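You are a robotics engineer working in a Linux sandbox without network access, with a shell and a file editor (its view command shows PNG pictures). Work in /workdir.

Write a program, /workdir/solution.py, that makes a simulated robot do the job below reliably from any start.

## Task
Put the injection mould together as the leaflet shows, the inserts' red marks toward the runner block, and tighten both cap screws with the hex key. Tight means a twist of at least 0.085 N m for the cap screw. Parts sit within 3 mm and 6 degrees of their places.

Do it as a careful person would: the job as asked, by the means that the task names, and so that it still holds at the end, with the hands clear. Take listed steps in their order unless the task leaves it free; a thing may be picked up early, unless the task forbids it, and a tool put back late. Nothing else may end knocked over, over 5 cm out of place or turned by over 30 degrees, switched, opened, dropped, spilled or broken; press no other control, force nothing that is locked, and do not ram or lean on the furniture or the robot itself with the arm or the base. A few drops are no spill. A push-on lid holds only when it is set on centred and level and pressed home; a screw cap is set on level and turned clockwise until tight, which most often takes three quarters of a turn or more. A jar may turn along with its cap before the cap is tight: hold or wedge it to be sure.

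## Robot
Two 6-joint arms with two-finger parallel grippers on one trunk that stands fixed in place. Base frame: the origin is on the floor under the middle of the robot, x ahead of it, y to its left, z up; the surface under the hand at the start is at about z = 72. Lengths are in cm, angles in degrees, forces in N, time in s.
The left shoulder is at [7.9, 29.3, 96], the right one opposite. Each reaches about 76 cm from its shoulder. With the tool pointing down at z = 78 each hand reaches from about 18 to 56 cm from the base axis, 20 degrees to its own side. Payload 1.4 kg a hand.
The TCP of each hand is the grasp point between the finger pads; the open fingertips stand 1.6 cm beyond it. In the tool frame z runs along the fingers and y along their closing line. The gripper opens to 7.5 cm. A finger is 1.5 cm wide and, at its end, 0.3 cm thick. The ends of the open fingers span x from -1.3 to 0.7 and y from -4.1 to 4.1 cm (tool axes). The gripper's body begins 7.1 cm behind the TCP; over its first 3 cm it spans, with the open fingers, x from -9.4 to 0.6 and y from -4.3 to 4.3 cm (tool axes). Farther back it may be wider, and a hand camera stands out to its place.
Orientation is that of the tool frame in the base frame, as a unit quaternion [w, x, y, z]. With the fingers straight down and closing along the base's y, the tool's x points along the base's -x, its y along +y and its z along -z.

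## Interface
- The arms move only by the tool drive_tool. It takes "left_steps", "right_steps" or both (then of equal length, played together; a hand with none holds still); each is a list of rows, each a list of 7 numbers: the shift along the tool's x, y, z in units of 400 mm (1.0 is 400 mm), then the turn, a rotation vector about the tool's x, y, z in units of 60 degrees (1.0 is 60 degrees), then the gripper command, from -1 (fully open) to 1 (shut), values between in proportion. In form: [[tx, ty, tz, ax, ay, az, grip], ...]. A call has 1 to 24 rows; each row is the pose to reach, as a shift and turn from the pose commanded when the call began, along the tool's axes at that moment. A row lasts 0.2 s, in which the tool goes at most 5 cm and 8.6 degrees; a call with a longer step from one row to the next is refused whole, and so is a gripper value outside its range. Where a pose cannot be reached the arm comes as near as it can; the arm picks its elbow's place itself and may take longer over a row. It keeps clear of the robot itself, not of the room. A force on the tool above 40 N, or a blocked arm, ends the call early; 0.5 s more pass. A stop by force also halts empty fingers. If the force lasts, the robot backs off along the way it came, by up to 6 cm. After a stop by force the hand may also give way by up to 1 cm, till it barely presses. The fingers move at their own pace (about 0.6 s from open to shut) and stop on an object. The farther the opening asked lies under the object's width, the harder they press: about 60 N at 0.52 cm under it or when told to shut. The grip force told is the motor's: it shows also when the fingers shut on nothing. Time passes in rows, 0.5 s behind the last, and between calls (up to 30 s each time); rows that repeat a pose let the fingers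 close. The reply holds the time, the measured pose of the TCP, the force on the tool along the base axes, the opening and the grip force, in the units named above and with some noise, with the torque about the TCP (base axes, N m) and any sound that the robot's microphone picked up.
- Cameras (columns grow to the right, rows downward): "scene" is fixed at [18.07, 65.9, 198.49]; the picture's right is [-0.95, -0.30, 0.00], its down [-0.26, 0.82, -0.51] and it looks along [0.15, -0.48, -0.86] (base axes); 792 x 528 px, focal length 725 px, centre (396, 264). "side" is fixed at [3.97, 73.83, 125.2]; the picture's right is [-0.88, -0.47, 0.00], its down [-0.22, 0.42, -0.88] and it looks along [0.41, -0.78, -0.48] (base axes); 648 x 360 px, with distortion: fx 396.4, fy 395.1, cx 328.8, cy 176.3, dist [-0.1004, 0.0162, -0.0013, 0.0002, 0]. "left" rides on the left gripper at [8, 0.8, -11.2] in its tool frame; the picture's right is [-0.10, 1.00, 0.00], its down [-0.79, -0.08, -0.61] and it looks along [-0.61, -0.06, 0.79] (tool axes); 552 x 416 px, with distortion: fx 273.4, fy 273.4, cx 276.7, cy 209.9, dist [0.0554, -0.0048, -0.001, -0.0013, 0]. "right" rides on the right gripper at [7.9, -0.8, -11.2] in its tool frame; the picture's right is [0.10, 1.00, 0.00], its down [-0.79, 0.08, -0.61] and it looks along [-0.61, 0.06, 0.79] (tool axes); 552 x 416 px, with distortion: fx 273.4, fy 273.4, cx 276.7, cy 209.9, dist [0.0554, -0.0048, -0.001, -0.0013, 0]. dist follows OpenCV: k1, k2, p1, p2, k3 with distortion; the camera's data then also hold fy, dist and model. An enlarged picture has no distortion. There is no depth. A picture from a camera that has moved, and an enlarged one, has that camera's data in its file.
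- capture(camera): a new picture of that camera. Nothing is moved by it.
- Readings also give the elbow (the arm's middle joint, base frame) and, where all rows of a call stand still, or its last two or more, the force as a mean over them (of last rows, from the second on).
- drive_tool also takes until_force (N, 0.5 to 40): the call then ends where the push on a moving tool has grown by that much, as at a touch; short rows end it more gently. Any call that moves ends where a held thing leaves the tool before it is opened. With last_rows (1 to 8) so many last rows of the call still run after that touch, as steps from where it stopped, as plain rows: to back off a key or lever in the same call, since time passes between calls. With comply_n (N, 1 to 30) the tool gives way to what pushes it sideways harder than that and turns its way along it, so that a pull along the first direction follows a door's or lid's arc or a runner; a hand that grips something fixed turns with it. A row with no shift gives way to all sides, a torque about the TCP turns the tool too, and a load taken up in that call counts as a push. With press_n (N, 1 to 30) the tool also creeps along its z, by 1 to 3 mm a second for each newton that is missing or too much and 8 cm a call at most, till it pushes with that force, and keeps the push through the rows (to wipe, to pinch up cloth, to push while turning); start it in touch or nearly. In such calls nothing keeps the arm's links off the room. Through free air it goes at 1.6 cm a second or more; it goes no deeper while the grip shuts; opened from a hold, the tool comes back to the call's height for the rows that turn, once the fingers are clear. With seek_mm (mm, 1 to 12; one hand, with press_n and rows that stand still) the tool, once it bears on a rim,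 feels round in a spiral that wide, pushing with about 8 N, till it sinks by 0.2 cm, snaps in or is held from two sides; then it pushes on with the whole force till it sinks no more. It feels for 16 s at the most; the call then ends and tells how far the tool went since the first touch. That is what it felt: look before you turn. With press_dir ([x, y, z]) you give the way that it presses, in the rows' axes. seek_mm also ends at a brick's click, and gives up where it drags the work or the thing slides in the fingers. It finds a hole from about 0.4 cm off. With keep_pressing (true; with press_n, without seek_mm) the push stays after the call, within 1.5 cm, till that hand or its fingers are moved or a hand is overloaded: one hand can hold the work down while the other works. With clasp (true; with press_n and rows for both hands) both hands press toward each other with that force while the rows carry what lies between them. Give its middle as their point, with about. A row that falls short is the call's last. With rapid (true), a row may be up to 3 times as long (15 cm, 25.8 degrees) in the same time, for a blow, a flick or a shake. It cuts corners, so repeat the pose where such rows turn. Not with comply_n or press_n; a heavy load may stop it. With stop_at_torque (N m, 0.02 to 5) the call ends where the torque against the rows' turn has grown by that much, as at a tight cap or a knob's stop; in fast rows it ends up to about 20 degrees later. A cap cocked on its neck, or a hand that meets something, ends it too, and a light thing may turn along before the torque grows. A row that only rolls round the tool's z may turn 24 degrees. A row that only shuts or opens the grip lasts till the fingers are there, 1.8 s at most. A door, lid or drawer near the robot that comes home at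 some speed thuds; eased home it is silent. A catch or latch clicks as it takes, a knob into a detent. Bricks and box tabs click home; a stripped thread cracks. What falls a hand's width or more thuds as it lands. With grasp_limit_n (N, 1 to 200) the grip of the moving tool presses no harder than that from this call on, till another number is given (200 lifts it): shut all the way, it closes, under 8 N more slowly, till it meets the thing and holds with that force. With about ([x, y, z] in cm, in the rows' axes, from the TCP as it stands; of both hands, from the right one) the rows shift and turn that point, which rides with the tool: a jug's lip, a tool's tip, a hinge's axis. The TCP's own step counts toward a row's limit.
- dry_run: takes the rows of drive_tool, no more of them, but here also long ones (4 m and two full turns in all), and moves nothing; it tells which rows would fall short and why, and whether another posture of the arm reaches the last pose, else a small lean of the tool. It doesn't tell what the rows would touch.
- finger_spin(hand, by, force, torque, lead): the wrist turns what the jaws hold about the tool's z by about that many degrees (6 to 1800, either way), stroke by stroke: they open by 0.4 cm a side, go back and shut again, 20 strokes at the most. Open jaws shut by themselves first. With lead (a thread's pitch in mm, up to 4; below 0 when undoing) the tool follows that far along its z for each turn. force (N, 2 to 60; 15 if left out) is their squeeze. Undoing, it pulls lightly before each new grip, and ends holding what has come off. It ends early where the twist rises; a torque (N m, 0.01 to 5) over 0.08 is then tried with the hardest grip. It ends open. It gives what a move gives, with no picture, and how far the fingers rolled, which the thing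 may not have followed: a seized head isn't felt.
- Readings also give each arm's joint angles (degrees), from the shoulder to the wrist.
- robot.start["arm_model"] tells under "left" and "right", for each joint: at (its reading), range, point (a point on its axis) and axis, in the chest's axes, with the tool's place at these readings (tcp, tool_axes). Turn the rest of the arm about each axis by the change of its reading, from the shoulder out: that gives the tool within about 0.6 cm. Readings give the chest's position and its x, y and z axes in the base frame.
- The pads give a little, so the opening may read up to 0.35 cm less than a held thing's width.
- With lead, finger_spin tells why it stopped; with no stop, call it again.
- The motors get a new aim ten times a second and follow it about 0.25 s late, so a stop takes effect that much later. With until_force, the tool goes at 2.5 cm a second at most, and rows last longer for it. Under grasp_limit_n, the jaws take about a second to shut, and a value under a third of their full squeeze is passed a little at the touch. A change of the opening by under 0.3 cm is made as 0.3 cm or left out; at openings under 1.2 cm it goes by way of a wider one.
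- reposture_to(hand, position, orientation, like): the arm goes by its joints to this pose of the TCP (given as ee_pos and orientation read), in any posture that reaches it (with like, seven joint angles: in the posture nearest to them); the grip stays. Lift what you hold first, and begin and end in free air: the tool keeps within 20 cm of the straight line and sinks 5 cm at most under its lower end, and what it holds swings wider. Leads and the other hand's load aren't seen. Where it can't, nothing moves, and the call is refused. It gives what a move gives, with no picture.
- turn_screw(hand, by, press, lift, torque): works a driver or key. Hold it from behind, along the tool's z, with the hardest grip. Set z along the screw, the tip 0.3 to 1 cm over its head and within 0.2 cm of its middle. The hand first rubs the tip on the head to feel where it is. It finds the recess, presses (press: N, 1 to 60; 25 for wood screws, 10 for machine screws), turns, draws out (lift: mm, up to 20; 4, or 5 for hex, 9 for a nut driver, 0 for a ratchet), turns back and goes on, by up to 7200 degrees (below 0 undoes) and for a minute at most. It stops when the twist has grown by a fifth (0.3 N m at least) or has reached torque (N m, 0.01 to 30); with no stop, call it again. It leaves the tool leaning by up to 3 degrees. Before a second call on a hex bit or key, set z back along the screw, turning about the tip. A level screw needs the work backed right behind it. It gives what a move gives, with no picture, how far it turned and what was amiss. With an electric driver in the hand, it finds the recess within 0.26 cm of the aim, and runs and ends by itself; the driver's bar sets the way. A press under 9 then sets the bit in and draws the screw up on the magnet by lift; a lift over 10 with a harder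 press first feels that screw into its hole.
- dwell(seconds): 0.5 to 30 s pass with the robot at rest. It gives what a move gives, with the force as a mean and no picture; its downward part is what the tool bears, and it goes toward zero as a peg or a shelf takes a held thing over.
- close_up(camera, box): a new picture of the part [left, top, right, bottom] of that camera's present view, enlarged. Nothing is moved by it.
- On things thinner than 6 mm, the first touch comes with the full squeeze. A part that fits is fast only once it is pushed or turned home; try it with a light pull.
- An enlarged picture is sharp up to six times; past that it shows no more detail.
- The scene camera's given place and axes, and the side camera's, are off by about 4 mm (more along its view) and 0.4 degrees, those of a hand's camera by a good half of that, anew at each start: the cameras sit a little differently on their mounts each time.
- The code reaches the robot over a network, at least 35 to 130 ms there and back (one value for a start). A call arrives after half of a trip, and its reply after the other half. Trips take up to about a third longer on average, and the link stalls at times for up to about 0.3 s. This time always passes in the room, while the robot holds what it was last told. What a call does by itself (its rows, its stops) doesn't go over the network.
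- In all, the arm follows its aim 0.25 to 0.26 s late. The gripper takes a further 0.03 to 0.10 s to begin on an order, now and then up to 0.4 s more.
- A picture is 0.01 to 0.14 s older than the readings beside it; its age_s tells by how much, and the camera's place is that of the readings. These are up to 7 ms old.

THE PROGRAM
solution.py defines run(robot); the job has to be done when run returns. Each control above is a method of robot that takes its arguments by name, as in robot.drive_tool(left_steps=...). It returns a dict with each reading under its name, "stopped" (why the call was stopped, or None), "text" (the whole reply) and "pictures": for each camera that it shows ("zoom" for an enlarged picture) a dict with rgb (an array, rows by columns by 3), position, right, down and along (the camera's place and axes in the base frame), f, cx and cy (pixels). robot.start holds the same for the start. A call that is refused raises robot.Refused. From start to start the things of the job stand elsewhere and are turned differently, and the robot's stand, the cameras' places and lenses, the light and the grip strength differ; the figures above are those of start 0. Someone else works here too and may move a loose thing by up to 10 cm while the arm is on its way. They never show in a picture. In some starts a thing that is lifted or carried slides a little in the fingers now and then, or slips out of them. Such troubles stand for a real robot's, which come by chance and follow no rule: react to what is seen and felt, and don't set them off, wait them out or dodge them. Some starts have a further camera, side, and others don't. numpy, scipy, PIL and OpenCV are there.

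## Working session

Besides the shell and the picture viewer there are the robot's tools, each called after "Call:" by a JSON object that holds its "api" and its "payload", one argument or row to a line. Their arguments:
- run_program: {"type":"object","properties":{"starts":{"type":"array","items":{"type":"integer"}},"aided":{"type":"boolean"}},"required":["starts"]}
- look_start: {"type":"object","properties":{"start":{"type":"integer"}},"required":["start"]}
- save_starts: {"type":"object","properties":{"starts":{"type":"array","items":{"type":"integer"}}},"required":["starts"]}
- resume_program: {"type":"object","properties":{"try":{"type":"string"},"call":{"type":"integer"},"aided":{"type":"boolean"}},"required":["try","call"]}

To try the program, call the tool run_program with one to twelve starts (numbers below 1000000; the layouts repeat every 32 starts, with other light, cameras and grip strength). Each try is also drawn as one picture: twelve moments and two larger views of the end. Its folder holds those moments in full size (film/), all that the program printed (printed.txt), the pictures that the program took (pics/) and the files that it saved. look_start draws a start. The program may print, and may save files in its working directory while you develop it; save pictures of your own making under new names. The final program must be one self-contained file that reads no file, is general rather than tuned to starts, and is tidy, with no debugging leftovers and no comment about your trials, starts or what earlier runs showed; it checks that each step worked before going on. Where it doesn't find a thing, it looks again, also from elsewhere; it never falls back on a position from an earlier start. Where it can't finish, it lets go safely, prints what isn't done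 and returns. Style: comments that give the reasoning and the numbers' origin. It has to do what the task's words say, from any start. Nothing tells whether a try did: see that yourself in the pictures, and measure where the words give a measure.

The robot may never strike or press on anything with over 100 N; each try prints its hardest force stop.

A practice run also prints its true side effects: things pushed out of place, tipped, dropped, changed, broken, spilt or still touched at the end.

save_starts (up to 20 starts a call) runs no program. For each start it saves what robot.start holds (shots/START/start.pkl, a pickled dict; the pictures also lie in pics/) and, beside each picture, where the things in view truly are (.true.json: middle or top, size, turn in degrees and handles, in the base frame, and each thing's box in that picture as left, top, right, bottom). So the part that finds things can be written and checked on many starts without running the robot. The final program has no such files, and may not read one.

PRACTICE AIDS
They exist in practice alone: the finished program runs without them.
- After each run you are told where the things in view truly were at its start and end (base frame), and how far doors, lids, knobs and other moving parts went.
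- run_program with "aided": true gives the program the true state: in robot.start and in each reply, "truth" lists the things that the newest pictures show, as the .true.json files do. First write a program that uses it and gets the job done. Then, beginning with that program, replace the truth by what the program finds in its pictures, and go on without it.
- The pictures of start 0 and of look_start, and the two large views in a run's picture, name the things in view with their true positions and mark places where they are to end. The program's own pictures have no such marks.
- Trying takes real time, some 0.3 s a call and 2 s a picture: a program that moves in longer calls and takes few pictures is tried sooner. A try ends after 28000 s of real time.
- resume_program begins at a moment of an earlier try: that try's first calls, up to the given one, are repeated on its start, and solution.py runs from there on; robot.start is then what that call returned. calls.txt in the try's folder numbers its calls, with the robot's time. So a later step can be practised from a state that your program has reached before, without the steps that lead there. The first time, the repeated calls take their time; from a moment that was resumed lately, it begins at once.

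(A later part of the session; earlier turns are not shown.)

```bash
cd /workdir; cat src/55_finding.py
```

```text
# ---------------------------------------------------------------- finding the station and the parts

TABLE_AREA = ((-19.5, 24.0), (-56.0, 54.0))     # where a loose part can be, in front of the leaflet
DIRECTIONS = 8


class Evidence:
    """For each pixel and each direction, how much speaks for an edge there that nothing known explains."""

    def __init__(self, view, level, outlined=(), covered=()):
        self.view, self.level = view, level
        angles = np.arange(DIRECTIONS) * np.pi / DIRECTIONS
        across = (edge_response(view, level) @ np.float32([np.cos(angles), np.sin(angles)])) ** 2
        known = np.zeros(across.shape[:2], np.uint8)
        for body in outlined:
            for u, v in self.pixels(Outline(view, body, [], most=3000).uv):
                cv2.circle(known, (int(u), int(v)), 3, 1, -1)
        for body, T in [(b, b.T) for b in covered] + [(b, view.T @ b.T) for b in view.hiders]:
            for solid in body.shape.solids:
                if at(inv(view.T) @ T, solid.corners)[:, 2].min() > 1:
                    hull = cv2.convexHull(self.pixels(view.project(at(T, solid.corners))))
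                    cv2.polylines(cv2.fillConvexPoly(known, hull, 1), [hull], True, 1, 7)
        across[known > 0] = 0
        self.across = cv2.dilate(across, np.ones((3, 3)))
        # An edge of a shape gains where the picture has one, and loses where the picture is plain.
        gain = np.where(known[..., None] > 0, -0.1, self.across - 0.35).transpose(2, 0, 1)
        self.border = 60
        self.gain = np.pad(gain, ((0, 0), (self.border,) * 2, (self.border,) * 2), constant_values=-0.1).astype(np.float32)

    def pixels(self, uv):
        return np.round((uv + 0.5) / self.level - 0.5).astype(np.int32)

    def has_corners(self, points, reach):
        """Whether edges of two directions lie within reach (cm) of each point: a shadow's or a table's edge has one."""
        found = []
        for point, (u, v) in zip(points, self.pixels(self.view.project(points))):
            n = int(reach * self.view.scale(point) / self.level)
            best = self.across[max(v - n, 0):v + n + 1, max(u - n, 0):u + n + 1].max((0, 1), initial=0)
            found.append(np.minimum(best, np.roll(best, DIRECTIONS // 2)).max() > 0.42)
        return np.array(found, bool)

    def scores(self, shape, poses, reach):
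        """How well a shape fits at each pose, shifted across the view by up to reach (cm); and those shifted poses."""
        view, eye, middle = self.view, self.view.T[:3, 3], poses[:, :3, 3].mean(0)
        eyes = np.einsum("hji,hj->hi", poses[:, :3, :3], eye - poses[:, :3, 3])
        edges = np.array([visible_edges(shape, tuple(e)) for e in np.round(6 * unit(eyes)).tolist()])
        local = inv(view.T) @ poses
        begin, end = (view.pixels((p @ local[:, :3, :3].transpose(0, 2, 1) + local[:, None, :3, 3]).reshape(-1, 3))
                      for p in (edges[..., :3], edges[..., :3] + edges[..., 3:]))
        along, scale = end - begin, view.scale(middle)
        direction = np.round(np.arctan2(-along[:, 0], along[:, 1]) / np.pi * DIRECTIONS).astype(int) % DIRECTIONS
        n = min(int(reach * scale / self.level / 2) + 1, self.border // 4)
        _, rows, columns = self.gain.shape
        u, v = np.clip(self.pixels(begin) + self.border, 2 * n, (columns - 1 - 2 * n, rows - 1 - 2 * n)).T
        shifts = 2 * np.array(list(itertools.product(range(-n, n + 1), repeat=2)))
        index = ((direction * rows + v) * columns + u).reshape(len(poses), -1, 1)
        length = (np.linalg.norm(along, axis=1) / scale).astype(np.float32).reshape(len(poses), 1, -1)
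        # Some poses at a time: all at once could take gigabytes.
        total = np.concatenate([length[k:k + 40] @ self.gain.take(index[k:k + 40] + shifts @ (1, columns))
                                for k in range(0, len(poses), 40)])[:, 0]
        moved = poses.copy()
        moved[:, :3, 3] = view.on_level(view.project(middle) + self.level * shifts, middle[2])[total.argmax(1)] - middle + poses[:, :3, 3]
        return total.max(1), moved


@functools.lru_cache(None)
def visible_edges(shape, toward):
    """Sixty-four pieces (beginning, extent) of the edges that a shape shows to a far eye."""
    eye = 30 * unit(toward)
    edges = shape.seen_from(eye)
    edges = edges[::max(1, len(edges) // 400)] * np.r_[np.ones(10), max(1, len(edges) // 400)]
    for solid in shape.solids:
        edges = edges[~solid.hides(edges[:, :3], eye, -0.04)]
    way = np.cumsum(edges[:, 10])
    picked = edges[np.searchsorted(way, (np.arange(64) + 0.5) / 64 * way[-1])]
    return np.c_[picked[:, :3], picked[:, 3:6] * way[-1] / 64]


def find_station(bench):
    """Looks for the bolster with the right hand's camera, and takes the station's frame from it."""
    arm = bench.arms[1]
    for y, lean in ((-16, 15), (-8, 22), (-26, 8)):
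        bench.travel(arm, joints_for(arm.side, pose(rot(-lean * Y) @ DOWN, (33, y, 97))))
        view = arm.picture()
        evidence, found = Evidence(view, 2), []
        grid = np.array([(x, y, 0) for x in range(-15, 16, 3) for y in range(-24, 25, 3)], float)
        for spot in grid[view.inside(view.project(grid), 20)]:
            poses = np.array([pose(rot(yaw * Z), spot) for yaw in range(-24, 25, 3)])
            scores, poses = evidence.scores(bench.bolster.shape, poses, 1.8)
            found.append((scores.max(), poses[scores.argmax()]))
        for _, T in sorted(found, key=lambda f: -f[0])[:3]:
            view.T = inv(T) @ arm.camera()
            good, share, information = align(view, bench.fixtures, spread(0.7, 0.7, 1, 2, 2, 2), [], camera=True)
            if good > 150 and share > 0.65:
                # How much of the turn is the station's and how much the arm's error is left to the filter.
                arm.base = shift(view.T[:3, 3] - arm.camera()[:3, 3]) @ arm.base
                arm.correct(view.T, information, *arm.camera_doubt())
                bench.arms[0].base = arm.base
                return
    raise Setback("the bolster is nowhere to be seen")


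def support(bench, points):
    """The height of what lies under each point: the table, the mat, or the top of what is fixed on it."""
    level = np.full(len(points), TABLE)
    for body in bench.fixtures + [p for p in bench.parts if p.fitted and not p.kind.round]:
        for solid in body.shape.solids:
            corners = at(body.T, solid.corners)
            over = ((points[:, :2] > corners[:, :2].min(0)) & (points[:, :2] < corners[:, :2].max(0))).all(1)
            level[over] = np.maximum(level[over], corners[:, 2].max())
    return level


def way_off_mat(point, reach):
    """The direction across the mat's edge, if that is within reach of the point."""
    beyond = np.array([MAT_X[0] - point[0], point[0] - MAT_X[1], MAT_Y[0] - point[1], point[1] - MAT_Y[1]])
    return (-X, X, -Y, Y)[beyond.argmax()] if abs(beyond.max()) < reach else None


def ways_to_lie(part, spot, things):
    """A part across the mat's edge is tilted, a pin there maybe against it. Only one that was lost
    can have fallen over, or lean on one of the things."""
    kind = part.kind
    lies, outward = np.r_[kind.lies, kind.fallen] if part.lost else kind.lies, way_off_mat(spot, min(kind.radius, 6) + 1)
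    tilts = (0, 4, 8, 13) if kind is PLATE else (-16, 0, 9, 18, 30) if kind.radius < 2 else (0, 9, 18)
    ways = [lies] if outward is None else [turn(tilt * np.cross(Z, outward)) @ lies for tilt in tilts]
    if part.lost and things.clearance(spot[None])[0] < kind.radius + 1:
        ways.append(kind.propped)
    return np.concatenate(ways)


def best_unlike(kind, scores, poses, count):
    """The best-scored poses, no two of them turned alike."""
    found = []
    for _ in range(count):
        best = scores.argmax()
        found.append((scores[best], kind, poses[best]))
        alike = np.einsum("hij,sij->hs", poses[:, :3, :3], (poses[best] @ kind.turns)[:, :3, :3]).max(1) > 2.92
        scores = np.where(alike, -np.inf, scores)
    return found


def guesses(evidence, parts, things, spot, reach, count=1):
    """The likeliest (score, kind, pose) of a part that is seen against this spot of the ground."""
    eye, found = evidence.view.T[:3, 3], []
    for kind, part in parts.items():
        poses = ways_to_lie(part, spot, things)
        middles = poses[:, :3, :3] @ kind.middle
        poses[:, :3, 3] = spot + np.outer(middles[:, 2] + poses[:, 2, 3], (eye - spot) / (eye - spot)[2]) - middles
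        found += best_unlike(kind, *evidence.scores(kind.shape, poses, reach), count)
    return sorted(found, key=lambda f: -f[0])


def resting_doubt(part, sideways, turned, upward=0.05):
    """How unsure a lying part's pose is: it stays on what it rests on. That is level, except at the mat's edge or after a fall."""
    tilted = 0.8 if way_off_mat(part.middle(), part.kind.radius) is None and not part.lost else max(0.8, turned / 1.5)
    return carried(spread(sideways, sideways, upward, tilted, tilted, turned), inv(part.T) @ shift(part.middle()))


def settle(bench, part, way):
    """Moves a part that was seen along a line till it rests on something. Where all
    under it is level, it can only lie in one of its kind's ways, and is set so."""
    kind = part.kind
    for _ in range(3):
        skin = at(part.T, kind.skin)
        level = support(bench, skin)
        part.T = shift(way / way[2] * (level - skin[:, 2]).max()) @ part.T
        up = kind.ups[(kind.ups @ part.T[2, :3]).argmax()]
        if kind.round:      # it may have rolled by any angle
            up = np.r_[unit(part.T[2, :2]) * norm(up[:2]), up[2]]
        if np.ptp(level) < 0.1 and angle_between(up, part.T[2, :3]) < 9 and part.posture() != "propped":
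            part.T = part.T @ turn_about(kind.middle, swing(up, part.T[2, :3]))


def colours(view, points):
    return view.sample(view.project(points)[None])[0] + 5


def has_its_colours(view, part):
    """Copper and brass are warm; pins, screws and key nearly black, and so is the ring unless it mirrors the light.
    Steel is grey, though its sides may mirror the mat's green."""
    inside = np.concatenate([s.centre + k * (s.corners - s.centre) for s in part.shape.solids for k in (0.2, 0.5, 0.8)])
    red, green, blue = colours(view, at(part.T, inside)).T
    warm = np.median(red / blue) > 1.35
    if warm or part.kind in (BRASS, RUNNER):
        return warm and part.kind in (BRASS, RUNNER)
    dark = np.median(red + green + blue) < 2.1 * np.median(view.rgb[::8, ::8])
    grey = (green < 0.57 * (red + blue)).mean() > 0.25 or part.shape.polished
    return dark if part.kind in (CORE, SCREW, KEY) else grey or dark and part.kind is RING


def marks_agree(view, part):
    """Whether an insert's red marks show where its pose has them, and nowhere if it has them turned away."""
    if part.kind is not INSERT:
        return True
    marks = at(part.T, [(-1.9, y, 2.42) for y in (-1.3, -1, -0.7, 0.7, 1, 1.3)])
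    facing = unit(view.T[:3, 3] - marks.mean(0)) @ part.T[:3, 2]
    if facing < 0:
        red, green, _ = colours(view, at(part.T, list(itertools.product(*[np.linspace(-2, 2, 21)] * 2, np.linspace(0.1, 2.3, 8))))).T
        return (red > 1.4 * green).mean() < 0.002
    marks = marks[view.inside(view.project(marks)) & ~view.hidden(marks, [])]
    return facing < 0.3 or len(marks) < 3 or np.median(colours(view, marks) @ (1, -1.1, 0)) > 0


def certainty(bench, view, part):
    """The share of a fitted part's edges that the picture shows, lessened if one of its sides is
    wanting (a long straight edge would pass for a block) or if much of it is out of sight."""
    points = part.points()
    shown = (view.inside(view.project(points)) & ~view.hidden(points, bench.fixtures[1:] + bench.lying_about(part))).mean()
    likely = has_its_colours(view, part) and marks_agree(view, part) and (part.kind is not INSERT or part.T[2, 2] > 0.8 or part.lost)
    return likely * min(part.match, view.outlines[0].weakest_side() + 0.35, shown + 0.3)


def sought(bench):
    """For each kind, a missing part that may lie loose."""
    return {p.kind: p for p in sorted(bench.missing(), key=lambda p: p.lost) if p.lost or not p.kind.homes}


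def identify(bench, arm, points, least):
    """Settles in an enlarged picture which missing part lies about these points, and how.
    Tells whether something was seen there that is worth another look."""
    missing = sought(bench)
    for _ in range(2):
        view = arm.picture(points, 1.5)
        eye, middle = view.T[:3, 3], (points.min(0) + points.max(0)) / 2
        spot = view.on_level(view.project(middle), points[:, 2].min())[0]
        evidence = Evidence(view, max(1.0, view.scale(middle) / 15), bench.fixtures, bench.lying_about())
        fits = []
        for score, kind, T in guesses(evidence, missing, bench.things(), spot, 1.0, 8):
            part = missing[kind]
            part.T = T
            if score > 0 and len(fits) < 8 and has_its_colours(view, part) and bench.track(view, part, resting_doubt(part, 0.15, 4, 0.15)):
                settle(bench, part, eye - middle)
                if bench.track(view, part, resting_doubt(part, 0.05, 2)):
                    fits.append(((part.match - 0.6 - 0.06 * part.has_fallen()) * part.length, certainty(bench, view, part), part, part.T))
            part.T = None
        if not fits:
            return False
        _, sure, part, T = max(fits, key=lambda f: (f[1] > least, f[0]))
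        points = at(T, part.kind.points)
        if view.inside(view.project(points)).all():
            break
    if sure > least:
        part.T, part.only_view = T, None
        settle(bench, part, eye - middle)
        if way_off_mat(part.middle(), part.kind.radius + 0.7) is not None or part.lost:
            part.only_view = view
    return 0.4 < sure <= least


def in_plain_view(view, points, bodies=()):
    uv = view.project(points)
    near = np.linalg.norm(points - view.T[:3, 3], axis=1) < 42
    return near & view.inside(uv, 14) & (uv[:, 1] < 0.55 * view.height) & ~view.hidden(points, list(bodies))


def detect(bench, arm, view, least):
    """Finds what missing parts this picture shows: in their racks first, then lying loose. Returns the doubtful places."""
    for part in bench.missing():
        for T in part.kind.homes:
            points = at(T, part.kind.points)
            if in_plain_view(view, points).mean() > 0.9 and all(norm(p.middle() - at(T, part.kind.middle)) > 1 for p in bench.lying_about()):
                part.T, near = T, arm.picture(points)
                if bench.track(near, part, spread(0.15, 0.15, 0.05, 1, 1, 1)) and part.match > least - 0.15 and has_its_colours(near, part):
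                    break
                part.T = None
    missing, things = sought(bench), bench.things()
    evidence = Evidence(view, 1, bench.fixtures, bench.lying_about() + [bench.leaflet])
    spots = table_grid(bench, 2.0)
    spots = spots[in_plain_view(view, spots) & ((spots[:, 2] <= 0) | any(p.lost for p in bench.missing()))]
    found = [g for spot in spots[evidence.has_corners(spots, 1.8)] for g in guesses(evidence, missing, things, spot, 1.1)]
    tried, doubtful = [], []
    for score, kind, T in sorted(found, key=lambda f: -f[0]):
        middle = at(T, kind.middle)
        if score < 0.6 or len(tried) > 9:
            break
        taken = any(min(s.clearance(at(inv(p.T), middle)) for s in p.shape.solids) < 0.8 for p in bench.lying_about())
        if (not taken and all(norm(middle - other) > 2 for other in tried)
                and any(p.kind is kind for p in bench.missing()) and has_its_colours(view, Part(kind, T))):
            tried.append(middle)
            if identify(bench, arm, at(T, kind.points), least):
                doubtful.append(middle)
    return doubtful


def table_grid(bench, step):
    grid = np.array([(x, y, 0) for x in np.arange(*TABLE_AREA[0], step) for y in np.arange(*TABLE_AREA[1], step)])
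    grid[:, 2] = support(bench, grid)
    return grid


def look_toward(bench, spot, variety, arms, unlike=None):
    """Takes a camera to where it has the spot 26 cm off and clear of the fingers, if possible with
    nothing in between and from another side than the eye `unlike`. Returns its arm, or None."""
    options, around = [], {arm: Surroundings(bench, arm, alone=True) for arm in arms}
    screens = Crowd([(s, b.T) for b in bench.fixtures[1:] + bench.lying_about() for s in b.shape.solids
                     if s.clearance(at(inv(b.T), spot)) > 0.3])
    for arm in arms:
        sight = at(arm.mount, 26 * unit([0, -0.42, 1]))
        poses = np.array([pose(R, spot - R @ sight) for R in
                          (rot(yaw * Z) @ rot(-lean * Y) @ DOWN for yaw in range(-120, 121, 15) for lean in (-12, 0, 12, 24, 36))])
        costs = pose_costs(arm, poses) + variety * bench.chance.random(len(poses)) + np.abs(arm.joints(poses) - arm.q).max(1) / 150
        ways = unit((poses @ arm.mount)[:, :3, 3] - spot)
        costs += 6 * np.any([screens.clearance(spot + far * ways) < 0.1 for far in np.arange(0.5, 6, 0.5)], 0)
        if unlike is not None:
            costs += 60 * np.maximum(ways @ unit(unlike - spot) - 0.6, 0) ** 2
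        options += [(cost, arm, T) for cost, T in zip(costs, poses) if cost < NEVER and T[2, 3] > 9]
    free = ((arm, T) for _, arm, T in sorted(options, key=lambda o: o[0]) if min(around[arm].room(arm.joints(T), arm.opening)) > 3)
    for arm, T in itertools.islice(free, 3):
        try:
            bench.go(arm, T)
            return arm
        except Setback as setback:
            print(setback)
    return None


def second_look(bench, part):
    """One picture doesn't tell whether a part is on the mat, beside it or tilted over its edge.
    A second one from another side does. If that shows no such part, it counts as lost."""
    kind, first, middle = part.kind, part.only_view, part.middle()
    sight = unit(middle - first.T[:3, 3])
    points = np.r_[part.points() + sight, part.points() - sight]
    for count in range(3):
        arm = look_toward(bench, middle, 2.5 * count, bench.arms, first.T[:3, 3])
        if arm is None or not bench.look(arm).located:
            continue
        views, others = [first, arm.picture(points)], bench.lying_about(part)
        evidence = [Evidence(v, max(1.0, v.scale(middle) / 15), bench.fixtures, others) for v in views]
        turned = ways_to_lie(part, middle, bench.things(part))
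        turned[:, :3, 3] = middle - turned[:, :3, :3] @ kind.middle
        layers = [shift(depth * sight) @ turned for depth in np.arange(-1.2, 1.3, 0.3)]
        scores = np.concatenate([sum(e.scores(kind.shape, poses, 0.2)[0] for e in evidence) for poses in layers])
        fits = []
        for _, _, T in best_unlike(kind, scores, np.concatenate(layers), 6):
            part.T = T
            fit(views, [part], part, T, np.linalg.inv(resting_doubt(part, 0.3, 9, 0.3)), bench.fixtures + others, 14)
            T, sure, matches, worth = part.T, [], [], 0
            for view in views:      # each camera's place is a little off, so each picture is judged by itself
                seen = bench.track(view, part, spread(0.05, 0.05, 0.05, 0.3, 0.3, 0.3))
                sure.append(certainty(bench, view, part) if seen else 0)
                matches.append(part.match)
                part.T, worth = T, worth + (part.match - 0.5 - 0.06 * part.has_fallen()) * part.length
            if min(sure) > 0.6 or min(sure) > 0 and max(sure) > 0.8 and min(matches) > 0.8:
                fits.append((worth, T))
        if fits:
            part.T, part.only_view = max(fits, key=lambda f: f[0])[1], None
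            seen = part.T
            settle(bench, part, Z)
            if part.T[2, 3] > seen[2, 3] + 0.2:      # it doesn't rest on the mat's edge but leans against it
                part.T = seen
            return
    part.T, part.only_view, part.lost = None, None, True


def forget_moved(bench, arm, view):
    """What falls may knock other loose parts aside, and is overlooked where they are thought to be."""
    for part in bench.lying_about():
        if not part.fitted and in_plain_view(view, part.points(), bench.lying_about(part)).all():
            if not bench.track(arm.picture(part.points()), part, resting_doubt(part, 0.1, 2)):
                part.T, part.lost = None, True


def search(bench, enough, near, rounds=3):
    """Looks over the table, from a place outward, till enough() has been found. Each round
    looks from other sides, and is a little less particular."""
    def settled(last=False):
        if enough() or last:
            for part in bench.lying_about():
                if part.only_view is not None:
                    second_look(bench, part)
        return enough()
    cells = table_grid(bench, 3.0)
    neighbours = np.linalg.norm(cells[:, None] - cells, axis=2) < 9
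    for count in range(rounds):
        unseen, doubtful, second_looks = np.ones(len(cells), bool), [], 0
        while (doubtful or unseen.any()) and not settled():
            again = bool(doubtful)
            if again:
                spot, second_looks = doubtful.pop(), second_looks + 1
            else:
                worth = (neighbours @ unseen.astype(float)) * unseen * np.exp(-np.linalg.norm(cells - near, axis=1) / 20)
                spot = cells[worth.argmax()]
            unseen &= np.linalg.norm(cells - spot, axis=1) > 5
            arm = look_toward(bench, spot, 2.5 * (count + again), bench.arms)
            if arm is not None:
                view = bench.look(arm)
                if count and view.located:
                    forget_moved(bench, arm, view)
                doubtful += detect(bench, arm, view, 0.76 - 0.06 * count)
                doubtful = [d for k, d in enumerate(doubtful) if second_looks < 8 and all(norm(d - e) > 4 for e in doubtful[:k])
                            and not (again and norm(d - spot) < 4) and all(norm(d - p.middle()) > 2.5 for p in bench.lying_about())]
                unseen &= ~in_plain_view(view, cells + 0.5 * Z, bench.fixtures[1:] + bench.lying_about())
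        for part in bench.missing():
            part.lost = True
    return settled(last=True)
```

```bash
cd /workdir; cat src/60_handling.py src/70_job.py | head -330
```

```text
# ---------------------------------------------------------------- taking a part and putting it somewhere

def raised(T, rise=HOVER):
    return shift(0, 0, rise) @ T


def slide(arm, T, step=0.6):
    # Friction and sag leave the hand within 0.7 cm. To go on from farther off could drag the mould along.
    arm.arrive(arm.line(T, step), 1.3)


def rise(arm, height=HOVER):
    slide(arm, raised(arm.tool(), height), 0.8)


def close_in(arm, T, locate, sideways, height):
    """Brings the pads to their place at T(), looking again after every step."""
    lag, blocked, stuck, floor = np.zeros(3), 0, 0, arm.floor.copy()
    for count in range(14):
        # Joints that break loose in jumps could go to and fro for ever, so it gets less particular.
        miss, before, ease = arm.miss(T(), PADS), arm.q, 1 + max(count - 2, 0) / 4
        if blocked < 2 and (abs(miss[2]) > min(height * ease, 0.5) or norm(miss[:2]) > 0.5 or abs(miss[3]) > 5):
            target = shift(lag) @ T()
            slide(arm, target)
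            lag = np.clip(0.5 * lag + 0.6 * arm.miss(target, PADS)[:3], -0.3, 0.3) / ease
            blocked += miss[2] < -height and arm.tool()[2, 3] > arm.tool(before)[2, 3] - 0.04     # a fingertip is on the table
        elif stuck < 3 and arm.nudge(miss[[0, 1, 3]], arm.sweep(PADS)[[0, 1, 3]], (min(sideways * ease, 0.3), 2.0)):
            stuck = stuck + 1 if np.abs(arm.q - before)[3:].max() < 0.04 else 0
        else:
            break
        locate()
    if stuck > 1:        # what held the wrist was not its own friction
        arm.floor = floor
    if norm(arm.miss(T(), PADS)[:3]) > 0.6:
        raise Setback(f"the {arm.name} hand doesn't get to its place")


def reach_round(bench, part, move):
    """Puts the open fingers round a part. It is measured anew after every step of the hand."""
    arm, G = move.arm, move.approach
    part.T = move.begin
    arm.set_grip(move.opening[0])
    bench.go(arm, raised(part.T @ G))
    bench.look(arm)

    def locate(doubt=0.15):
        # A picture tells little of distance and tilt. So that these can't drift, each fit begins with the tilt
        # that the part was found with, and where its line of sight passes closest by the place that it was found at.
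        middle, turned = at(move.begin, part.kind.middle), rotvec(part.T[:3, :3] @ move.begin[:3, :3].T) * Z
        off, sight, tie = part.middle() - middle, part.middle() - arm.camera()[:3, 3], weights(0.3, 0.3, 0.1)
        part.T = shift(off - sight * (sight @ tie @ off) / (sight @ tie @ sight)) @ turn_about(middle, rot(turned)) @ move.begin
        view = arm.picture(part.points(), 3.3 * doubt + 0.5)
        if not any(bench.track(view, part, resting_doubt(part, d, 12 * d, 0.1)) for d in (doubt, 2 * doubt)):
            if view.hidden(part.points(), bench.fixtures[1:] + bench.lying_about(part)).mean() < 0.7:
                raise Setback(f"the {part.kind.name} isn't where it was")
            bench.look(arm)      # behind another thing, it is reached by the station's marks
        return view
    if not marks_agree(locate(0.3), part):
        raise Setback(f"the {part.kind.name} lies another way round")
    # First to where the fingertips are just over the part, then down round it.
    over = part.points()[:, 2].max() + 0.45 - at(part.T @ G, [(0.6, 0, 1.6), (-0.5, 0, 1.6)])[:, 2].min()
    close_in(arm, lambda: raised(part.T @ G, over), locate, 0.15, 0.4)
    close_in(arm, lambda: part.T @ G, locate, 0.12, 0.13)


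def check_hold(bench, arm):
    """Makes sure that the part is still in the fingers, and finds out whether it has slid."""
    kind = arm.held.kind
    points = at(arm.grasp, kind.points)
    if kind is KEY:      # its end on the camera's side is enough; the fingers hide the other one
        points = points[points[:, 0] > -0.3]
    view = arm.picture(at(arm.tool(), points), 1.2)
    if not bench.measure_grasp(arm, view, (-0.5, 0.5, -1, 1)):
        raise Setback(f"the {kind.name} isn't held as it should be")


def take(bench, part, move):
    arm, G = move.arm, move.grasp.G
    reach_round(bench, part, move)
    arm.set_grip(0)
    if not 0.95 * move.grasp.width - 0.35 < arm.opening < move.grasp.width + 0.2:      # pads and fingers give
        raise Setback(f"the fingers didn't close on the {part.kind.name}")
    # Closing centres the part and turns it square to the pads; the rest stays as it was seen.
    off = twist(inv(shift(PADS)) @ inv(arm.tool()) @ part.T @ G @ shift(PADS)) * (1, 0, 1, 0, 1, 0)
    arm.held, arm.held_width, arm.slipped, part.lost = part, arm.opening, False, False
    arm.grasp = arm.gripped = shift(PADS) @ from_twist(off) @ inv(shift(PADS)) @ inv(G)
    rise(arm)
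    check_hold(bench, arm)


def watch(bench, arm):
    """A picture that shows both the held part and what is under it."""
    points = at(arm.tool() @ arm.grasp, arm.held.kind.points)
    bench.measure_grasp(arm, bench.look(arm, np.r_[points, points - Z], 3.0))


def line_up(bench, arm, T, within):
    """Brings the held part to where the shoulder alone will lower it onto T, and tells how far that
    is. On a straight way down the joints break loose one after another, and the part strays by
    2 or 3 mm; a single joint's arc is slanted, but sure."""
    lag, touch, stuck, floor = np.zeros(3), 0.0, 0, arm.floor.copy()
    for _ in range(18):
        foot, held, before = arm.grasp[:3, 3], arm.held, arm.q
        sweep, miss = arm.sweep(foot), arm.miss(T @ inv(arm.grasp), foot)
        slant = sweep[:3, 1] / sweep[2, 1]
        landing = np.array([[1, 0, -slant[0], 0], [0, 1, -slant[1], 0], [0, 0, 0, 1]])
        gap = held.points()[:, 2].min() - T[2, 3] - touch
        if stuck > 2 and gap < 0.45:      # the wrist doesn't budge: the part is lower than it seems, and touches
            touch, gap, stuck, arm.floor = touch + gap, 0, 0, floor.copy()
        if gap < 0.2:
            back_off(arm, 0.5 - gap)
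        elif gap > 1.05 or norm((landing @ miss)[:2]) > 0.6 or angle_between(held.T[:3, 2], T[:3, 2]) > 2.5:
            target = shift((0.6 + touch) * slant + lag) @ T @ inv(arm.grasp)
            if gap < 0.6:
                back_off(arm, 0.9 - gap)
            slide(arm, target)
            lag = 0.5 * lag + 0.6 * arm.miss(target, foot)[:3]
        elif arm.nudge(landing @ miss, landing @ sweep, within):
            stuck = stuck + 1 if np.abs(arm.q - before)[3:].max() < 0.04 else 0
        else:
            break
        watch(bench, arm)
    return -miss[2] - touch


def shaken(arm, aims, size, roll=0.0):
    """The aims with a circling of the wrist laid over them, by so many degrees more than its friction."""
    phase = np.arange(len(aims))[:, None] * np.pi / 4 - (0, np.pi / 2, 0)
    circling = np.clip(1.42 * np.cos(phase * (1, 1, 1.5)), -1, 1) * (arm.friction()[3:] + np.c_[size]) * (1, 1, roll)
    return aims + np.pad(circling, ((0, 0), (3, 0)))


def shoulder_aims(arm, rise):
    """Aims with which the shoulder alone raises the fingertips so far."""
    step = rise / arm.sweep(PADS)[2, 1]
    return arm.q + np.outer(np.sign(step) * arm.friction()[1] + step * np.array([0.3, 0.6, 1, 1]), np.eye(6)[1])


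def dip(arm, gap, force):
    """Aims that lower the held part across a gap by the shoulder alone, and press it down lightly."""
    aims = shoulder_aims(arm, -gap - 0.1)
    aims[-1] -= force * arm.sweep(arm.grasp[:3, 3])[2] / RAD / 100 * SOFTNESS * (0, 1, 1, 1, 1, 0)
    return aims


def try_rim(arm, gap, roll):
    """Sets the held part on a rim. The wrist then circles more and more, so that the part slides
    round till it drops in, and the arm follows it down a little."""
    aims = dip(arm, gap, 2.0)
    lower = aims[-1] + arm.joints(raised(arm.tool(), -0.7)) - arm.q
    lower[2] += np.sign(lower[2] - aims[-1, 2]) * arm.friction()[2]
    circles = np.r_[np.tile(aims[-1], (16, 1)), np.linspace(aims[-1], lower, 8)]
    arm.drive([*aims, *shaken(arm, circles, np.r_[np.linspace(0.1, 0.8, 16), np.full(8, 0.3)], roll), lower])


def back_off(arm, height):
    """Up by the shoulder alone. It breaks loose in steps of some millimetres, or not at once."""
    begin = arm.tool()[2, 3]
    for more in (0, 0.15, 0.3, 0.5):
        left = height - (arm.tool()[2, 3] - begin)
        if left > 0.4 * height:
            arm.drive(shoulder_aims(arm, left + more))


def press_down(arm, T, roll):
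    """Lowers the held part along its guide to a little under T, shaking it so that it can't wedge."""
    path = arm.line(raised(T, -0.5) @ inv(arm.grasp), 0.2)
    aims = np.r_[path, np.tile(path[-1], (6, 1))] + np.sign(path[-1] - arm.q) * arm.friction() * (0, 1, 1, 0, 0, 0)
    arm.drive([*shaken(arm, aims, np.full(len(aims), 0.1), roll), aims[-1]])


def let_go(arm, opening):
    part, arm.held = arm.held, None
    part.T = arm.tool() @ arm.grasp
    arm.drive([arm.q])
    arm.set_grip(opening)
    rise(arm)


def seat(bench, arm, goal, rims):
    """Lowers the held part into its place, past the rims: the heights over that place at which it can catch."""
    part, rims = arm.held, list(rims)
    top, roll = rims[-1], 0.0 if part.kind.round else 1.0
    within = (0.05, 3.0 if part.kind.round or part.kind is KEY else min(0.35, 2.5 / part.kind.radius))
    misses, presses, error, aside = 0, 0, np.zeros(3), np.zeros(3)
    watch(bench, arm)
    while misses < 7:
        if rims:
            target = raised(goal, rims[0])
            try_rim(arm, line_up(bench, arm, shift(error + aside) @ target, within), roll)
            watch(bench, arm)
            off = part.T[:3, 3] - target[:3, 3]
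            if off[2] - error[2] < -min(0.4, 0.6 * rims[0]):
                rims, aside = rims[1:], np.zeros(3)
                continue
            # It rests on the rim, so its height is known: what the picture says beyond that is an error, for the
            # most part along the line of sight. The next try aims against the miss, and a little round about.
            sight = unit(part.T[:3, 3] - arm.camera()[:3, 3])
            error = (Z - sight * (1, 1, 0)) * np.clip(off[2], -0.3, min(0.15 * (misses + 1), 0.5))
            missed, misses = (off - error - aside) * (1, 1, 0), misses + 1
            aside = -0.5 * unit(missed) * min(norm(missed), 0.2) + 0.06 * (misses > 1) * (rot(110 * misses * Z) @ X)
        elif part.T[2, 3] - goal[2, 3] - error[2] < (0.1, 0.2, 0.3, top - 0.45)[presses]:
            return
        elif presses < 3:
            press_down(arm, goal, roll)
            presses += 1
            watch(bench, arm)
        else:
            rise(arm, 1.5)
            rims, misses, presses = [top], misses + 1, 0
            watch(bench, arm)
    raise Setback(f"the {part.kind.name} doesn't go in")


def seen_seated(bench, view, part, goal, doubt):
    """Fits a part that is in the mould. It can't be deeper than its seat, whatever the picture says."""
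    seen = bench.track(view, part, doubt) and marks_agree(view, part)
    part.T = raised(part.T, np.clip(goal[2, 3] - part.T[2, 3], 0, 0.3))
    return seen


def fit_in(bench, move, rims):
    arm, part = move.arm, move.arm.held
    bench.go(arm, raised(move.end, rims[0] + 2) @ inv(arm.grasp))
    check_hold(bench, arm)
    bench.look_at_mould(arm)
    seat(bench, arm, bench.in_mould(move.end), rims)
    let_go(arm, move.opening[1])
    bench.look_at_mould(arm)
    part.T = goal = bench.in_mould(raised(move.end, -part.kind.drop))
    seen = seen_seated(bench, bench.look(arm, part.points(), 1.5), part, goal, spread(0.04, 0.04, 0.2, 0.5, 0.5, 0.7))
    if not seen or norm(part.T[:3, 3] - goal[:3, 3]) > 0.25:
        raise Setback(f"the {part.kind.name} isn't in its place")


def lay_down(bench, move):
    arm, part = move.arm, move.arm.held
    bench.go(arm, raised(move.end) @ inv(arm.grasp))
    bench.look(arm)
    check_hold(bench, arm)
    slide(arm, raised(move.end, 0.3) @ inv(arm.grasp))
    bench.look(arm)
    now, then = (at(T, part.kind.points)[:, 2].min() for T in (arm.tool() @ arm.grasp, move.end))
    arm.drive(dip(arm, now - then, 1.5))
    let_go(arm, move.opening[1])
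    part.T = shift(*(part.T[:2, 3] - move.end[:2, 3]), 0) @ move.end
    bench.look(arm)
    view = arm.picture(part.points())
    if not bench.track(view, part, resting_doubt(part, 0.2, 4)) or part.match < 0.65 or not marks_agree(view, part):
        raise Setback(f"the {part.kind.name} didn't stay as it was laid")


def put_aside(bench, move):
    """Lays the held part down on the mat, wherever the grasp that it is in allows."""
    arm, part = move.arm, move.arm.held
    if move.grasp in WORKING_GRASPS:
        return lay_down(bench, move)
    places = stopovers(bench, part, 8) + ([] if part.kind.homes else [move.begin])
    poses = (np.reshape(places, (-1, 1, 4, 4)) @ part.kind.turns).reshape(-1, 4, 4)
    costs, around = pose_costs(arm, poses @ move.grasp.G), Surroundings(bench, arm)
    for k in np.argsort(costs)[:60]:
        cramped, opening = hand_room(around, poses[k] @ move.grasp.G, move.grasp.width)
        if costs[k] + cramped < NEVER:
            return lay_down(bench, Move(arm, move.grasp, move.begin, poses[k], (opening, opening), False))
    raise Setback(f"there is no room for laying the {part.kind.name} down")
# ---------------------------------------------------------------- the job

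# The leaflet's steps: the kind of part, its place, and the heights over that at which it can catch on the way in.
STEPS = ([(BRASS, shift(0, 0, 0.5), [1.1]), (RUNNER, pose(rot(90 * Z), (0, 0, POCKET_FLOOR)), [2.3, 1.2])]
         + [(INSERT, pose(rot(90 * side * Z), (0, 3.6 * side, POCKET_FLOOR)), [1.2]) for side in (-1, 1)]
         + [(CORE, shift(*hole, 2.6), [1.2]) for hole in CORE_HOLES]
         + [(PILLAR, shift(*hole, 0.6), [2.2]) for hole in PILLAR_HOLES]
         + [(PLATE, PLATE_SEAT, [2.2])]
         + [(SCREW, shift(*hole, SCREW_START + SCREW.drop), [PLATE_TOP - SCREW_START - SCREW.drop]) for hole in SCREW_HOLES]
         + [(BUSH, shift(0, 0, INSERT_TOP), [1.4]), (RING, shift(0, 0, PLATE_TOP), [1.4])])


def get_ready(bench):
    """Finds the station, measures each hand's camera against the plain mat, and looks the table over."""
    find_station(bench)
    for arm in bench.arms[::-1]:
        for count in range(6):
            if look_toward(bench, np.array([-6.0, 15 * arm.side, 0]), 2.5 * count, [arm]):
                measured = bench.measure_mount(arm)
                if bench.look(arm).located and measured:
                    break
        if not arm.located:
            raise Setback(f"the {arm.name} hand's camera doesn't make out the station")
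    search(bench, lambda: not bench.missing(), np.zeros(3))


def open_hand(bench, arm, opening):
    """Leaves the hand empty, open and clear. What it holds isn't let fall, but lowered onto what is under it."""
    with suppress(Setback):
        if arm.held is not None:
            skin = at(arm.tool() @ arm.grasp, arm.held.kind.skin)
            arm.follow(arm.line(raised(arm.tool(), (support(bench, skin) - skin[:, 2]).max()), 0.6))
            arm.held.T = arm.tool() @ arm.grasp
    arm.held = None
    with suppress(Setback):
        arm.set_grip(opening)
        if min(Surroundings(bench, arm).room(arm.q, arm.opening)) < 2.5:
            rise(arm)


def free_hand(bench, move):
    """Tells whether the hand, in getting free, laid its part down in good order."""
    if move.arm.held is not None:
        try:
            rise(move.arm)
            put_aside(bench, move)
            return True
        except Setback as setback:
            print(setback)
    open_hand(bench, move.arm, max(move.opening))
    return False


def seen_in_mould(bench, part, goal):
    """Looks from another side whether a part is in its place after all, or has stuck on its way in."""
    arm = look_toward(bench, at(goal, part.kind.middle), 2.5, bench.arms)
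    if arm is None or not bench.look_at_mould(arm).located:
        return False
    goal = bench.in_mould(goal)
    part.T, points, fits = None, at(goal, part.kind.points), []
    view = bench.look(arm, np.r_[points, points + 2 * Z], 1.5)
    for height in (0, 0.6, 1.2, 1.8):
        part.T = raised(goal, height)
        if seen_seated(bench, view, part, goal, spread(0.05, 0.05, 0.3, 2, 2, 2)) and part.match > 0.65:
            fits.append((part.match - 0.06 * height, part.T))
```

```bash
cd /workdir; sed -n 60,210p src/70_job.py; cat src/25_kinds.py
```

```text
    part.T, points, fits = None, at(goal, part.kind.points), []
    view = bench.look(arm, np.r_[points, points + 2 * Z], 1.5)
    for height in (0, 0.6, 1.2, 1.8):
        part.T = raised(goal, height)
        if seen_seated(bench, view, part, goal, spread(0.05, 0.05, 0.3, 2, 2, 2)) and part.match > 0.65:
            fits.append((part.match - 0.06 * height, part.T))
    if fits:
        part.T = max(fits, key=lambda f: f[0])[1]
    return bool(fits)


def find_again(bench, kind, near):
    search(bench, lambda: all(p.kind is not kind for p in bench.missing()), near * (1, 1, 0))


def recover(bench, part, move):
    """After a setback: frees the hand, and finds out anew where the part is."""
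    if free_hand(bench, move):
        return
    near, goal = part.middle(), raised(move.end, -part.kind.drop)
    if move.last and part.kind is not KEY and norm(near - at(goal, part.kind.middle)) < 4 and seen_in_mould(bench, part, goal):
        return
    part.T, part.lost = None, True
    detect(bench, move.arm, bench.look(move.arm), 0.76)
    find_again(bench, part.kind, near)


def lies_at(part, goal):
    """Whether a part is at this pose, as closely as the task asks."""
    return any(norm(off[:3]) < 0.3 and norm(off[3:] * (1, 1, not part.kind.round)) < 6
               for off in map(twist, inv(goal) @ part.T @ part.kind.turns))


def bring(bench, kind, goal, finish):
    """Carries a part of this kind to the goal, by way of the mat if it needs another hand
    or grasp. finish(move) sets it down there. Returns the part."""
    def loose():
        return [p for p in bench.lying_about() if p.kind is kind and not p.fitted]
    shunned, doubted = [], False
    for _ in range(12):
        if not loose() and not search(bench, loose, goal[:3, 3]):
            raise Setback(f"no {kind.name} is to be found")
        plans = [(moves, p) for p in loose() for moves in [plan_moves(bench, p, goal, shunned)] if moves]
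        if not plans and doubted:
            raise Setback(f"the {kind.name} is out of reach")
        if not plans:       # it may have been seen wrongly
            part, doubted = loose()[0], True
            near, part.T, part.lost = part.middle(), None, True
            find_again(bench, kind, near)
            continue
        (move, *_), part = min(plans, key=lambda plan: len(plan[0]))
        try:
            take(bench, part, move)
            if move.last:
                finish(move)
                return part
            lay_down(bench, move)
            shunned = []
        except Setback as setback:
            print(setback)
            shunned.append((move.arm, move.grasp))
            recover(bench, part, move)
            if part.T is not None and lies_at(part, raised(goal, -kind.drop)):
                return part
    raise Setback(f"the {kind.name} couldn't be brought to its place")


def assemble(bench, kind, goal, rims):
    part = bring(bench, kind, goal, lambda move: fit_in(bench, move, rims))
    # It stands level on its seat; only its play sideways is taken from the pictures.
    goal = raised(goal, -kind.drop)
    off = min(map(twist, inv(goal) @ part.T @ kind.turns), key=norm)
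    part.T, part.fitted = goal @ from_twist(off * (1, 1, 0, 0, 0, 1)), True


def key_on_rests(bench):
    """Sees to it that the key lies on its rests, and returns its pose there."""
    key = bench.first(KEY)
    if key.T is None:
        search(bench, lambda: key.T is not None, KEY_HOME[:3, 3])
    if key.T is None or (np.abs(twist(inv(KEY_HOME) @ key.T)) > (0.9, 0.5, 1.0, 8, 10, 12)).any():
        bring(bench, KEY, KEY_HOME, lambda move: lay_down(bench, move))
    return KEY_HOME @ from_twist(twist(inv(KEY_HOME) @ key.T) * (1, 0, 1, 0, 1, 0))


def tighten(bench, screw):
    """Tightens a screw with the key. Having rolled in the jaws, the key has to be taken anew from its rests
    for more work. The screw is tight once its flats show that it has stayed behind the turning hand."""
    arm, key, unrolled = bench.arms[1], bench.first(KEY), None
    stroke = finger_stroke(bench, arm, screw)
    grasp = max(WORKING_GRASPS, key=lambda g: min(arm.joints(KEY_HOME @ g.G)[2], 55))      # the first with the elbow well bent
    for count in range(9):
        move = Move(arm, grasp, key_on_rests(bench), KEY_HOME, (1.9, 1.9), True)
        flats = look_into(bench, arm, screw, stroke[(len(stroke) // 2 + 7 * count) % len(stroke)])
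        if flats is None:
            continue
        if unrolled is not None and 7 < (flats - unrolled) % 60 < 45:
            return
        try:
            unrolled = None
            take(bench, key, move)
            unrolled = work_key(bench, arm, screw, flats)
            lay_down(bench, move)
        except Setback as setback:
            print(setback)
            recover(bench, key, move)
    raise Setback("a cap screw couldn't be tightened")


def work_plan(bench):
    """The job's steps in their order: what each is called, what does it, and whether later ones depend on it."""
    steps = [("looking the table over", lambda: get_ready(bench), True)]
    for step in STEPS:
        if step[0] is BUSH:
            steps.append(("running the cap screws down", lambda: run_down(bench), True))
        steps.append((f"fitting a {step[0].name}", functools.partial(assemble, bench, *step), True))
    steps += [("tightening a cap screw", functools.partial(tighten, bench, p), False) for p in bench.parts if p.kind is SCREW]
    return steps + [("laying the hex key on its rests", lambda: key_on_rests(bench), False)]


def work_through(bench, steps):
    undone = []
    while steps:
        name, step, needed = steps.pop(0)
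        try:
            step()
        except Exception as trouble:      # whatever it was, the hands have to be left empty and clear
            print(trouble)
            undone.append(name)
            for arm in bench.arms:
                open_hand(bench, arm, min(arm.opening + 1.2, 7.5))
            if needed:
                break
    for arm in bench.arms:
        with suppress(Setback):
            bench.park(arm)
    undone += [name for name, _, _ in steps]
    print("Not done: " + "; ".join(undone) if undone else "The mould is together, and both cap screws are tight.")


def run(robot):
    bench = Bench(robot)
    work_through(bench, work_plan(bench))
# ---------------------------------------------------------------- how each kind is held and laid down

class Grasp:
    """A tool pose G in a part's frame: the point `pad` of the tool meets the part's axis at
    `height`. A lean above 0 lowers the gripper's body, one below 0 its camera. Cost weighs
    the grasp in a plan, and `mould` is what is added for fitting the part with it."""

    def __init__(self, width, height, pad=(0, 0, 1.1), yaw=0, lean=0, cost=0.0, mould=None, about=np.eye(4)):
        self.G = about @ pose(rot(yaw * Z) @ rot(lean * Y) @ DOWN, height * Z) @ inv(shift(pad))
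        self.width, self.cost = width, cost
        self.mould = (lean / 14) ** 2 if mould is None else mould


NEVER = 1e3
OFF_MIDDLE = 4      # the cost of taking a rod near its end, as it has to be where something lies beside its middle


class Kind:
    """Turns are the moves that leave the part as it was; rests the ways in which it can be laid down. After a
    fall it may also lie in one of the falls, or lean on something about as one of the props does. Homes are its
    places in the racks. Drop is how far over its seat it is let go, where the fingers can't follow it all the way."""

    def __init__(self, name, shape, turns, grasps, weight, rests=(np.eye(4),), falls=(), props=(), homes=(), drop=0.0):
        self.name, self.shape, self.grasps, self.weight, self.rests, self.homes = name, shape, grasps, weight, rests, homes
        self.turns, self.drop = np.array(turns), drop
        self.round = len(turns) > 4
        corners = np.concatenate([s.corners for s in shape.solids])
        self.middle = (corners.min(0) + corners.max(0)) / 2
        self.radius = np.linalg.norm(corners - self.middle, axis=1).max()
        self.skin = np.concatenate([np.linspace(a, b, int(norm(b - a) / 0.3) + 2) for s in shape.solids
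                                    for a, b in s.corners[ConvexHull(s.corners).simplices[:, :2]]])
        self.points = np.r_[corners[::1 + len(corners) // 50], shape.edges[::30, :3], self.skin[::1 + len(self.skin) // 23]]
        self.lies, self.fallen, self.propped = map(self.turned, (rests, falls, props))
        self.ups = np.concatenate([(rest @ self.turns)[:, 2, :3] for rest in (*rests, *falls, *props)])
        self.postures = np.repeat(["rests", "fallen", "propped"], np.array([len(rests), len(falls), len(props)]) * len(turns))

    def turned(self, rests):
        """Every way of lying so on a level top, in turns that move no point by over 0.45 cm."""
        lies = []
        for rest in rests:
            alike = np.isclose((rest @ self.turns)[:, 2, :3], rest[2, :3], atol=0.01).all(1).sum()
            count = 1 if alike > 4 else max(int(14 * self.radius), 30) // alike
            lies += [turn(360 / alike * k / count * Z) @ rest for k in range(count)]
        return np.reshape(lies, (-1, 4, 4))


def about_axis(count):
    return [turn(360 * k / count * Z) for k in range(count)]


def lying(radius, length, slope=0.0):
    """A rod laid down, its foot toward +x."""
    return shift(0, 0, radius) @ turn((slope - 90) * Y) @ shift(0, 0, -length / 2)


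def leaning(radius, length, slopes=(22, 42, 62)):
    """A rod that has fallen against something."""
    return [shift(0, 0, length / 2 * np.sin(abs(slope) * RAD)) @ lying(radius * np.cos(slope * RAD), length, slope) for slope in slopes]


def tipped(half, axis, slopes):
    """A flat part that has come down with one edge on something."""
    return [shift(0, 0, half * np.sin(abs(slope) * RAD)) @ turn(slope * axis) for slope in slopes]


def rod_grasps(radius, middle, top=None, yaw=0, cost=0.0):
    """For a rod that lies: the fingers' lowest corner reaches to 0.1 cm over the table. The hand can lean
    50 degrees toward the camera's side before it meets the table. Taken so at its top, the rod can be
    stood up by leaning the hand the other way for the rest of the quarter turn."""
    grasps = []
    for way, slant in itertools.product((1, -1), (-50, -42, -35, -18, 0, 18, 35)):
        lean, down = slant + 90 * way, (-np.sin(slant * RAD), np.cos(slant * RAD))
        corner = 0.6 if slant < 0 else -0.5
        x = (corner - (radius - 0.1) * down[0]) * min(1.0, abs(slant) / 50)
        pad = x, 0, 1.6 - (radius - 0.1 - (corner - x) * down[0]) / down[1]
        stands = top is not None and 0 < lean < 60
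        grasps.append(Grasp(2 * radius, top if stands else middle, pad, yaw, lean, cost, 4 + abs(lean - 48) / 8 if stands else NEVER))
    return grasps


def pin_kind(name, radius, length, chamfer, depth, weight, holes=()):
    """Depth is how far the fingers reach down a pin that stands."""
    standing = [Grasp(2 * radius, length - depth + 0.5, lean=lean) for lean in (0, 12, 25, -15, -30, -45)]
    flip = turn_about(length / 2 * Z, rot(180 * Y))
    return Kind(name, pin_shape(radius, length, chamfer), about_axis(24) + [flip @ S for S in about_axis(24)],
                standing + rod_grasps(radius, length / 2, length - 0.45) + rod_grasps(radius, length - 0.5, cost=OFF_MIDDLE), weight,
                [np.eye(4), lying(radius, length)], (), leaning(radius, length), [shift(*hole, HOLE_FLOOR) for hole in holes])


def block_grasps(*size):
    """Across each pair of faces and from all round, the pads 0.7 cm from the middle toward the
    hand: so the fingertips stay clear of the table, and of the bolster when the block is home."""
    grasps = []
    for R, lean in itertools.product([rot(90 * k * Z) for k in range(4)] + [rot(90 * X), rot(-90 * X)], range(-180, 180, 15)):
        toward = R @ rot(lean * Y) @ Z
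        pad = np.minimum(np.array(size) / 2 - 0.5, 0.7) * np.clip(toward / 0.7, -1, 1) ** 3 + size[2] / 2 * Z
        grasps.append(Grasp(np.abs(R[:, 1]) @ size, 0, lean=lean, mould=(lean / 10) ** 2, about=pose(R, pad)))
    return grasps


def on_sides(half, axis):
    return [shift(0, 0, half) @ turn(90 * way * axis) @ shift(0, 0, -1.2) for way in (1, -1)]


def upside_down(height):
    return shift(0, 0, height) @ turn(180 * Y)


LEANS = (0, 15, -15, -28, -40, -46, -51)
# Weights (N) are those of steel, brass and copper of these sizes; the plate's is from the sag that it causes.
BRASS = pin_kind("brass sprue pin", 0.4, 3.4, 0.1, 1.0, 0.15, PIN_RACK_HOLES)
CORE = pin_kind("core pin", 0.4, 2.6, 0.1, 0.9, 0.1)
PILLAR = pin_kind("guide pillar", 0.6, 5.6, 0.15, 1.8, 0.5, PILLAR_RACK_HOLES)
PILLAR.shape.polished = True
RUNNER = Kind("runner block", runner_shape(), about_axis(2), block_grasps(2.2, 4.2, 2.4), 1.8,
              [np.eye(4), on_sides(1.1, Y)[0]], [upside_down(2.4), on_sides(2.1, X)[0]],
              [T for axis in circle(1.0, n=8)[:4] for T in tipped(1.8, axis, (27,))] + tipped(1.1, Y, (60,)))
INSERT = Kind("cavity insert", insert_shape(), about_axis(1), block_grasps(4.2, 4.2, 2.4), 3.2,
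              [np.eye(4), *on_sides(2.1, Y)], [upside_down(2.4), *on_sides(2.1, X)],
              [T for axis in circle(1.0, n=8) for T in tipped(2.4, axis, (25,))])
PLATE = Kind("mould plate", plate_shape(), about_axis(2),
             [Grasp(5.6, 0.75 + abs(lean) / 200, yaw=90, lean=lean) for lean in LEANS], 4.3,
             props=tipped(10.5, X, (7, 14)) + tipped(2.8, Y, (16, 32)))
SCREW = Kind("cap screw", screw_shape(), about_axis(24),
             rod_grasps(0.5, 3.4, 3.4) + [Grasp(1.0, 3.4, (0, 0, 1.35), lean=lean) for lean in (0, 15, -15)]
             + rod_grasps(0.3, 2.0, cost=OFF_MIDDLE) + rod_grasps(0.3, 0.8, cost=OFF_MIDDLE), 0.1,
             [lying(0.39, 3.7, 4.8)], props=leaning(0.3, 3.7), drop=0.6)
# On its side the bush lies on its head alone, or tipped by 28 degrees onto its stem.
BUSH = Kind("sprue bush", bush_shape(), about_axis(24),
            [Grasp(2.6, 2.2, lean=lean) for lean in LEANS] + [Grasp(2.6, 2.1, lean=lean) for lean in (27, 38, 45, *range(60, 300, 15))], 0.6,
            [np.eye(4), lying(1.3, 2.8), lying(1.15, 2.8, 28.3)], [upside_down(2.8)],
            [lying(1.6, 2.8, slope) for slope in (-60, -30, 60)], [shift(-7.5, -30.5, SCREW_RACK_TOP - 1.4)])
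RING = Kind("locating ring", ring_shape(), about_axis(24),
            [Grasp(4.8, 0.7 + abs(lean) / 200, lean=lean) for lean in LEANS], 1.0, props=tipped(2.4, Y, (16, 32)))
KEY_HOME = pose(np.array([X, Z, -Y]).T, (-0.67, -24.23, 1.57))
# A key that has fallen may lean on something with either end, or be rolled: its short arm hangs from a rest, or lies on one.
KEY_PROPS = ([T @ turn(90 * way * Z) for T in leaning(0.27, KEY_LENGTH, (-28, -11, 11, 28)) for way in (1, -1)]
             + [shift(0, 0, lift) @ lying(0.27, KEY_LENGTH) @ turn(roll * way * Z) for roll, lift in ((114, 1.3), (66, 0)) for way in (1, -1)])
KEY = Kind("hex key", key_shape(), about_axis(1), rod_grasps(0.27, 5.8, yaw=90) + rod_grasps(0.27, 2.5, yaw=90, cost=OFF_MIDDLE), 0.25,
           [lying(0.27, KEY_LENGTH) @ turn(90 * way * Z) for way in (1, -1)], (), KEY_PROPS, [KEY_HOME])
# For work the key is taken on its rests with the hand leaning about 30 degrees, and stood up by leaning it the other
# way. Rolled toward the robot, the hand reaches rests that are farther off, and its body still clears the mat.
WORKING_GRASPS = [Grasp(0.55, 4.7, (0, 0, 1.2), yaw, lean) for yaw, lean in ((-75, -58), (-70, -62), (-65, -62), (-62, -66))]
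PARTS = [BRASS, RUNNER] + [INSERT] * 2 + [CORE] * 4 + [PILLAR] * 4 + [PLATE] + [SCREW] * 2 + [BUSH, RING, KEY]


class Part(Body):
    """T is None while it isn't known where the part is; doubt is T's covariance."""

    def __init__(self, kind, T=None):
        super().__init__(kind.shape, T)
        self.kind, self.doubt = kind, spread(0.1, 0.1, 0.05, 1, 1, 1)
        self.fitted = self.lost = False
        self.only_view = None      # the one picture that it was found in, where that leaves its pose in doubt

    def middle(self):
        return at(self.T, self.kind.middle)

    def points(self):
        return at(self.T, self.kind.points)

    def posture(self):
        return self.kind.postures[(self.kind.ups @ self.T[2, :3]).argmax()]

    def has_fallen(self):
        return self.posture() != "rests"
```

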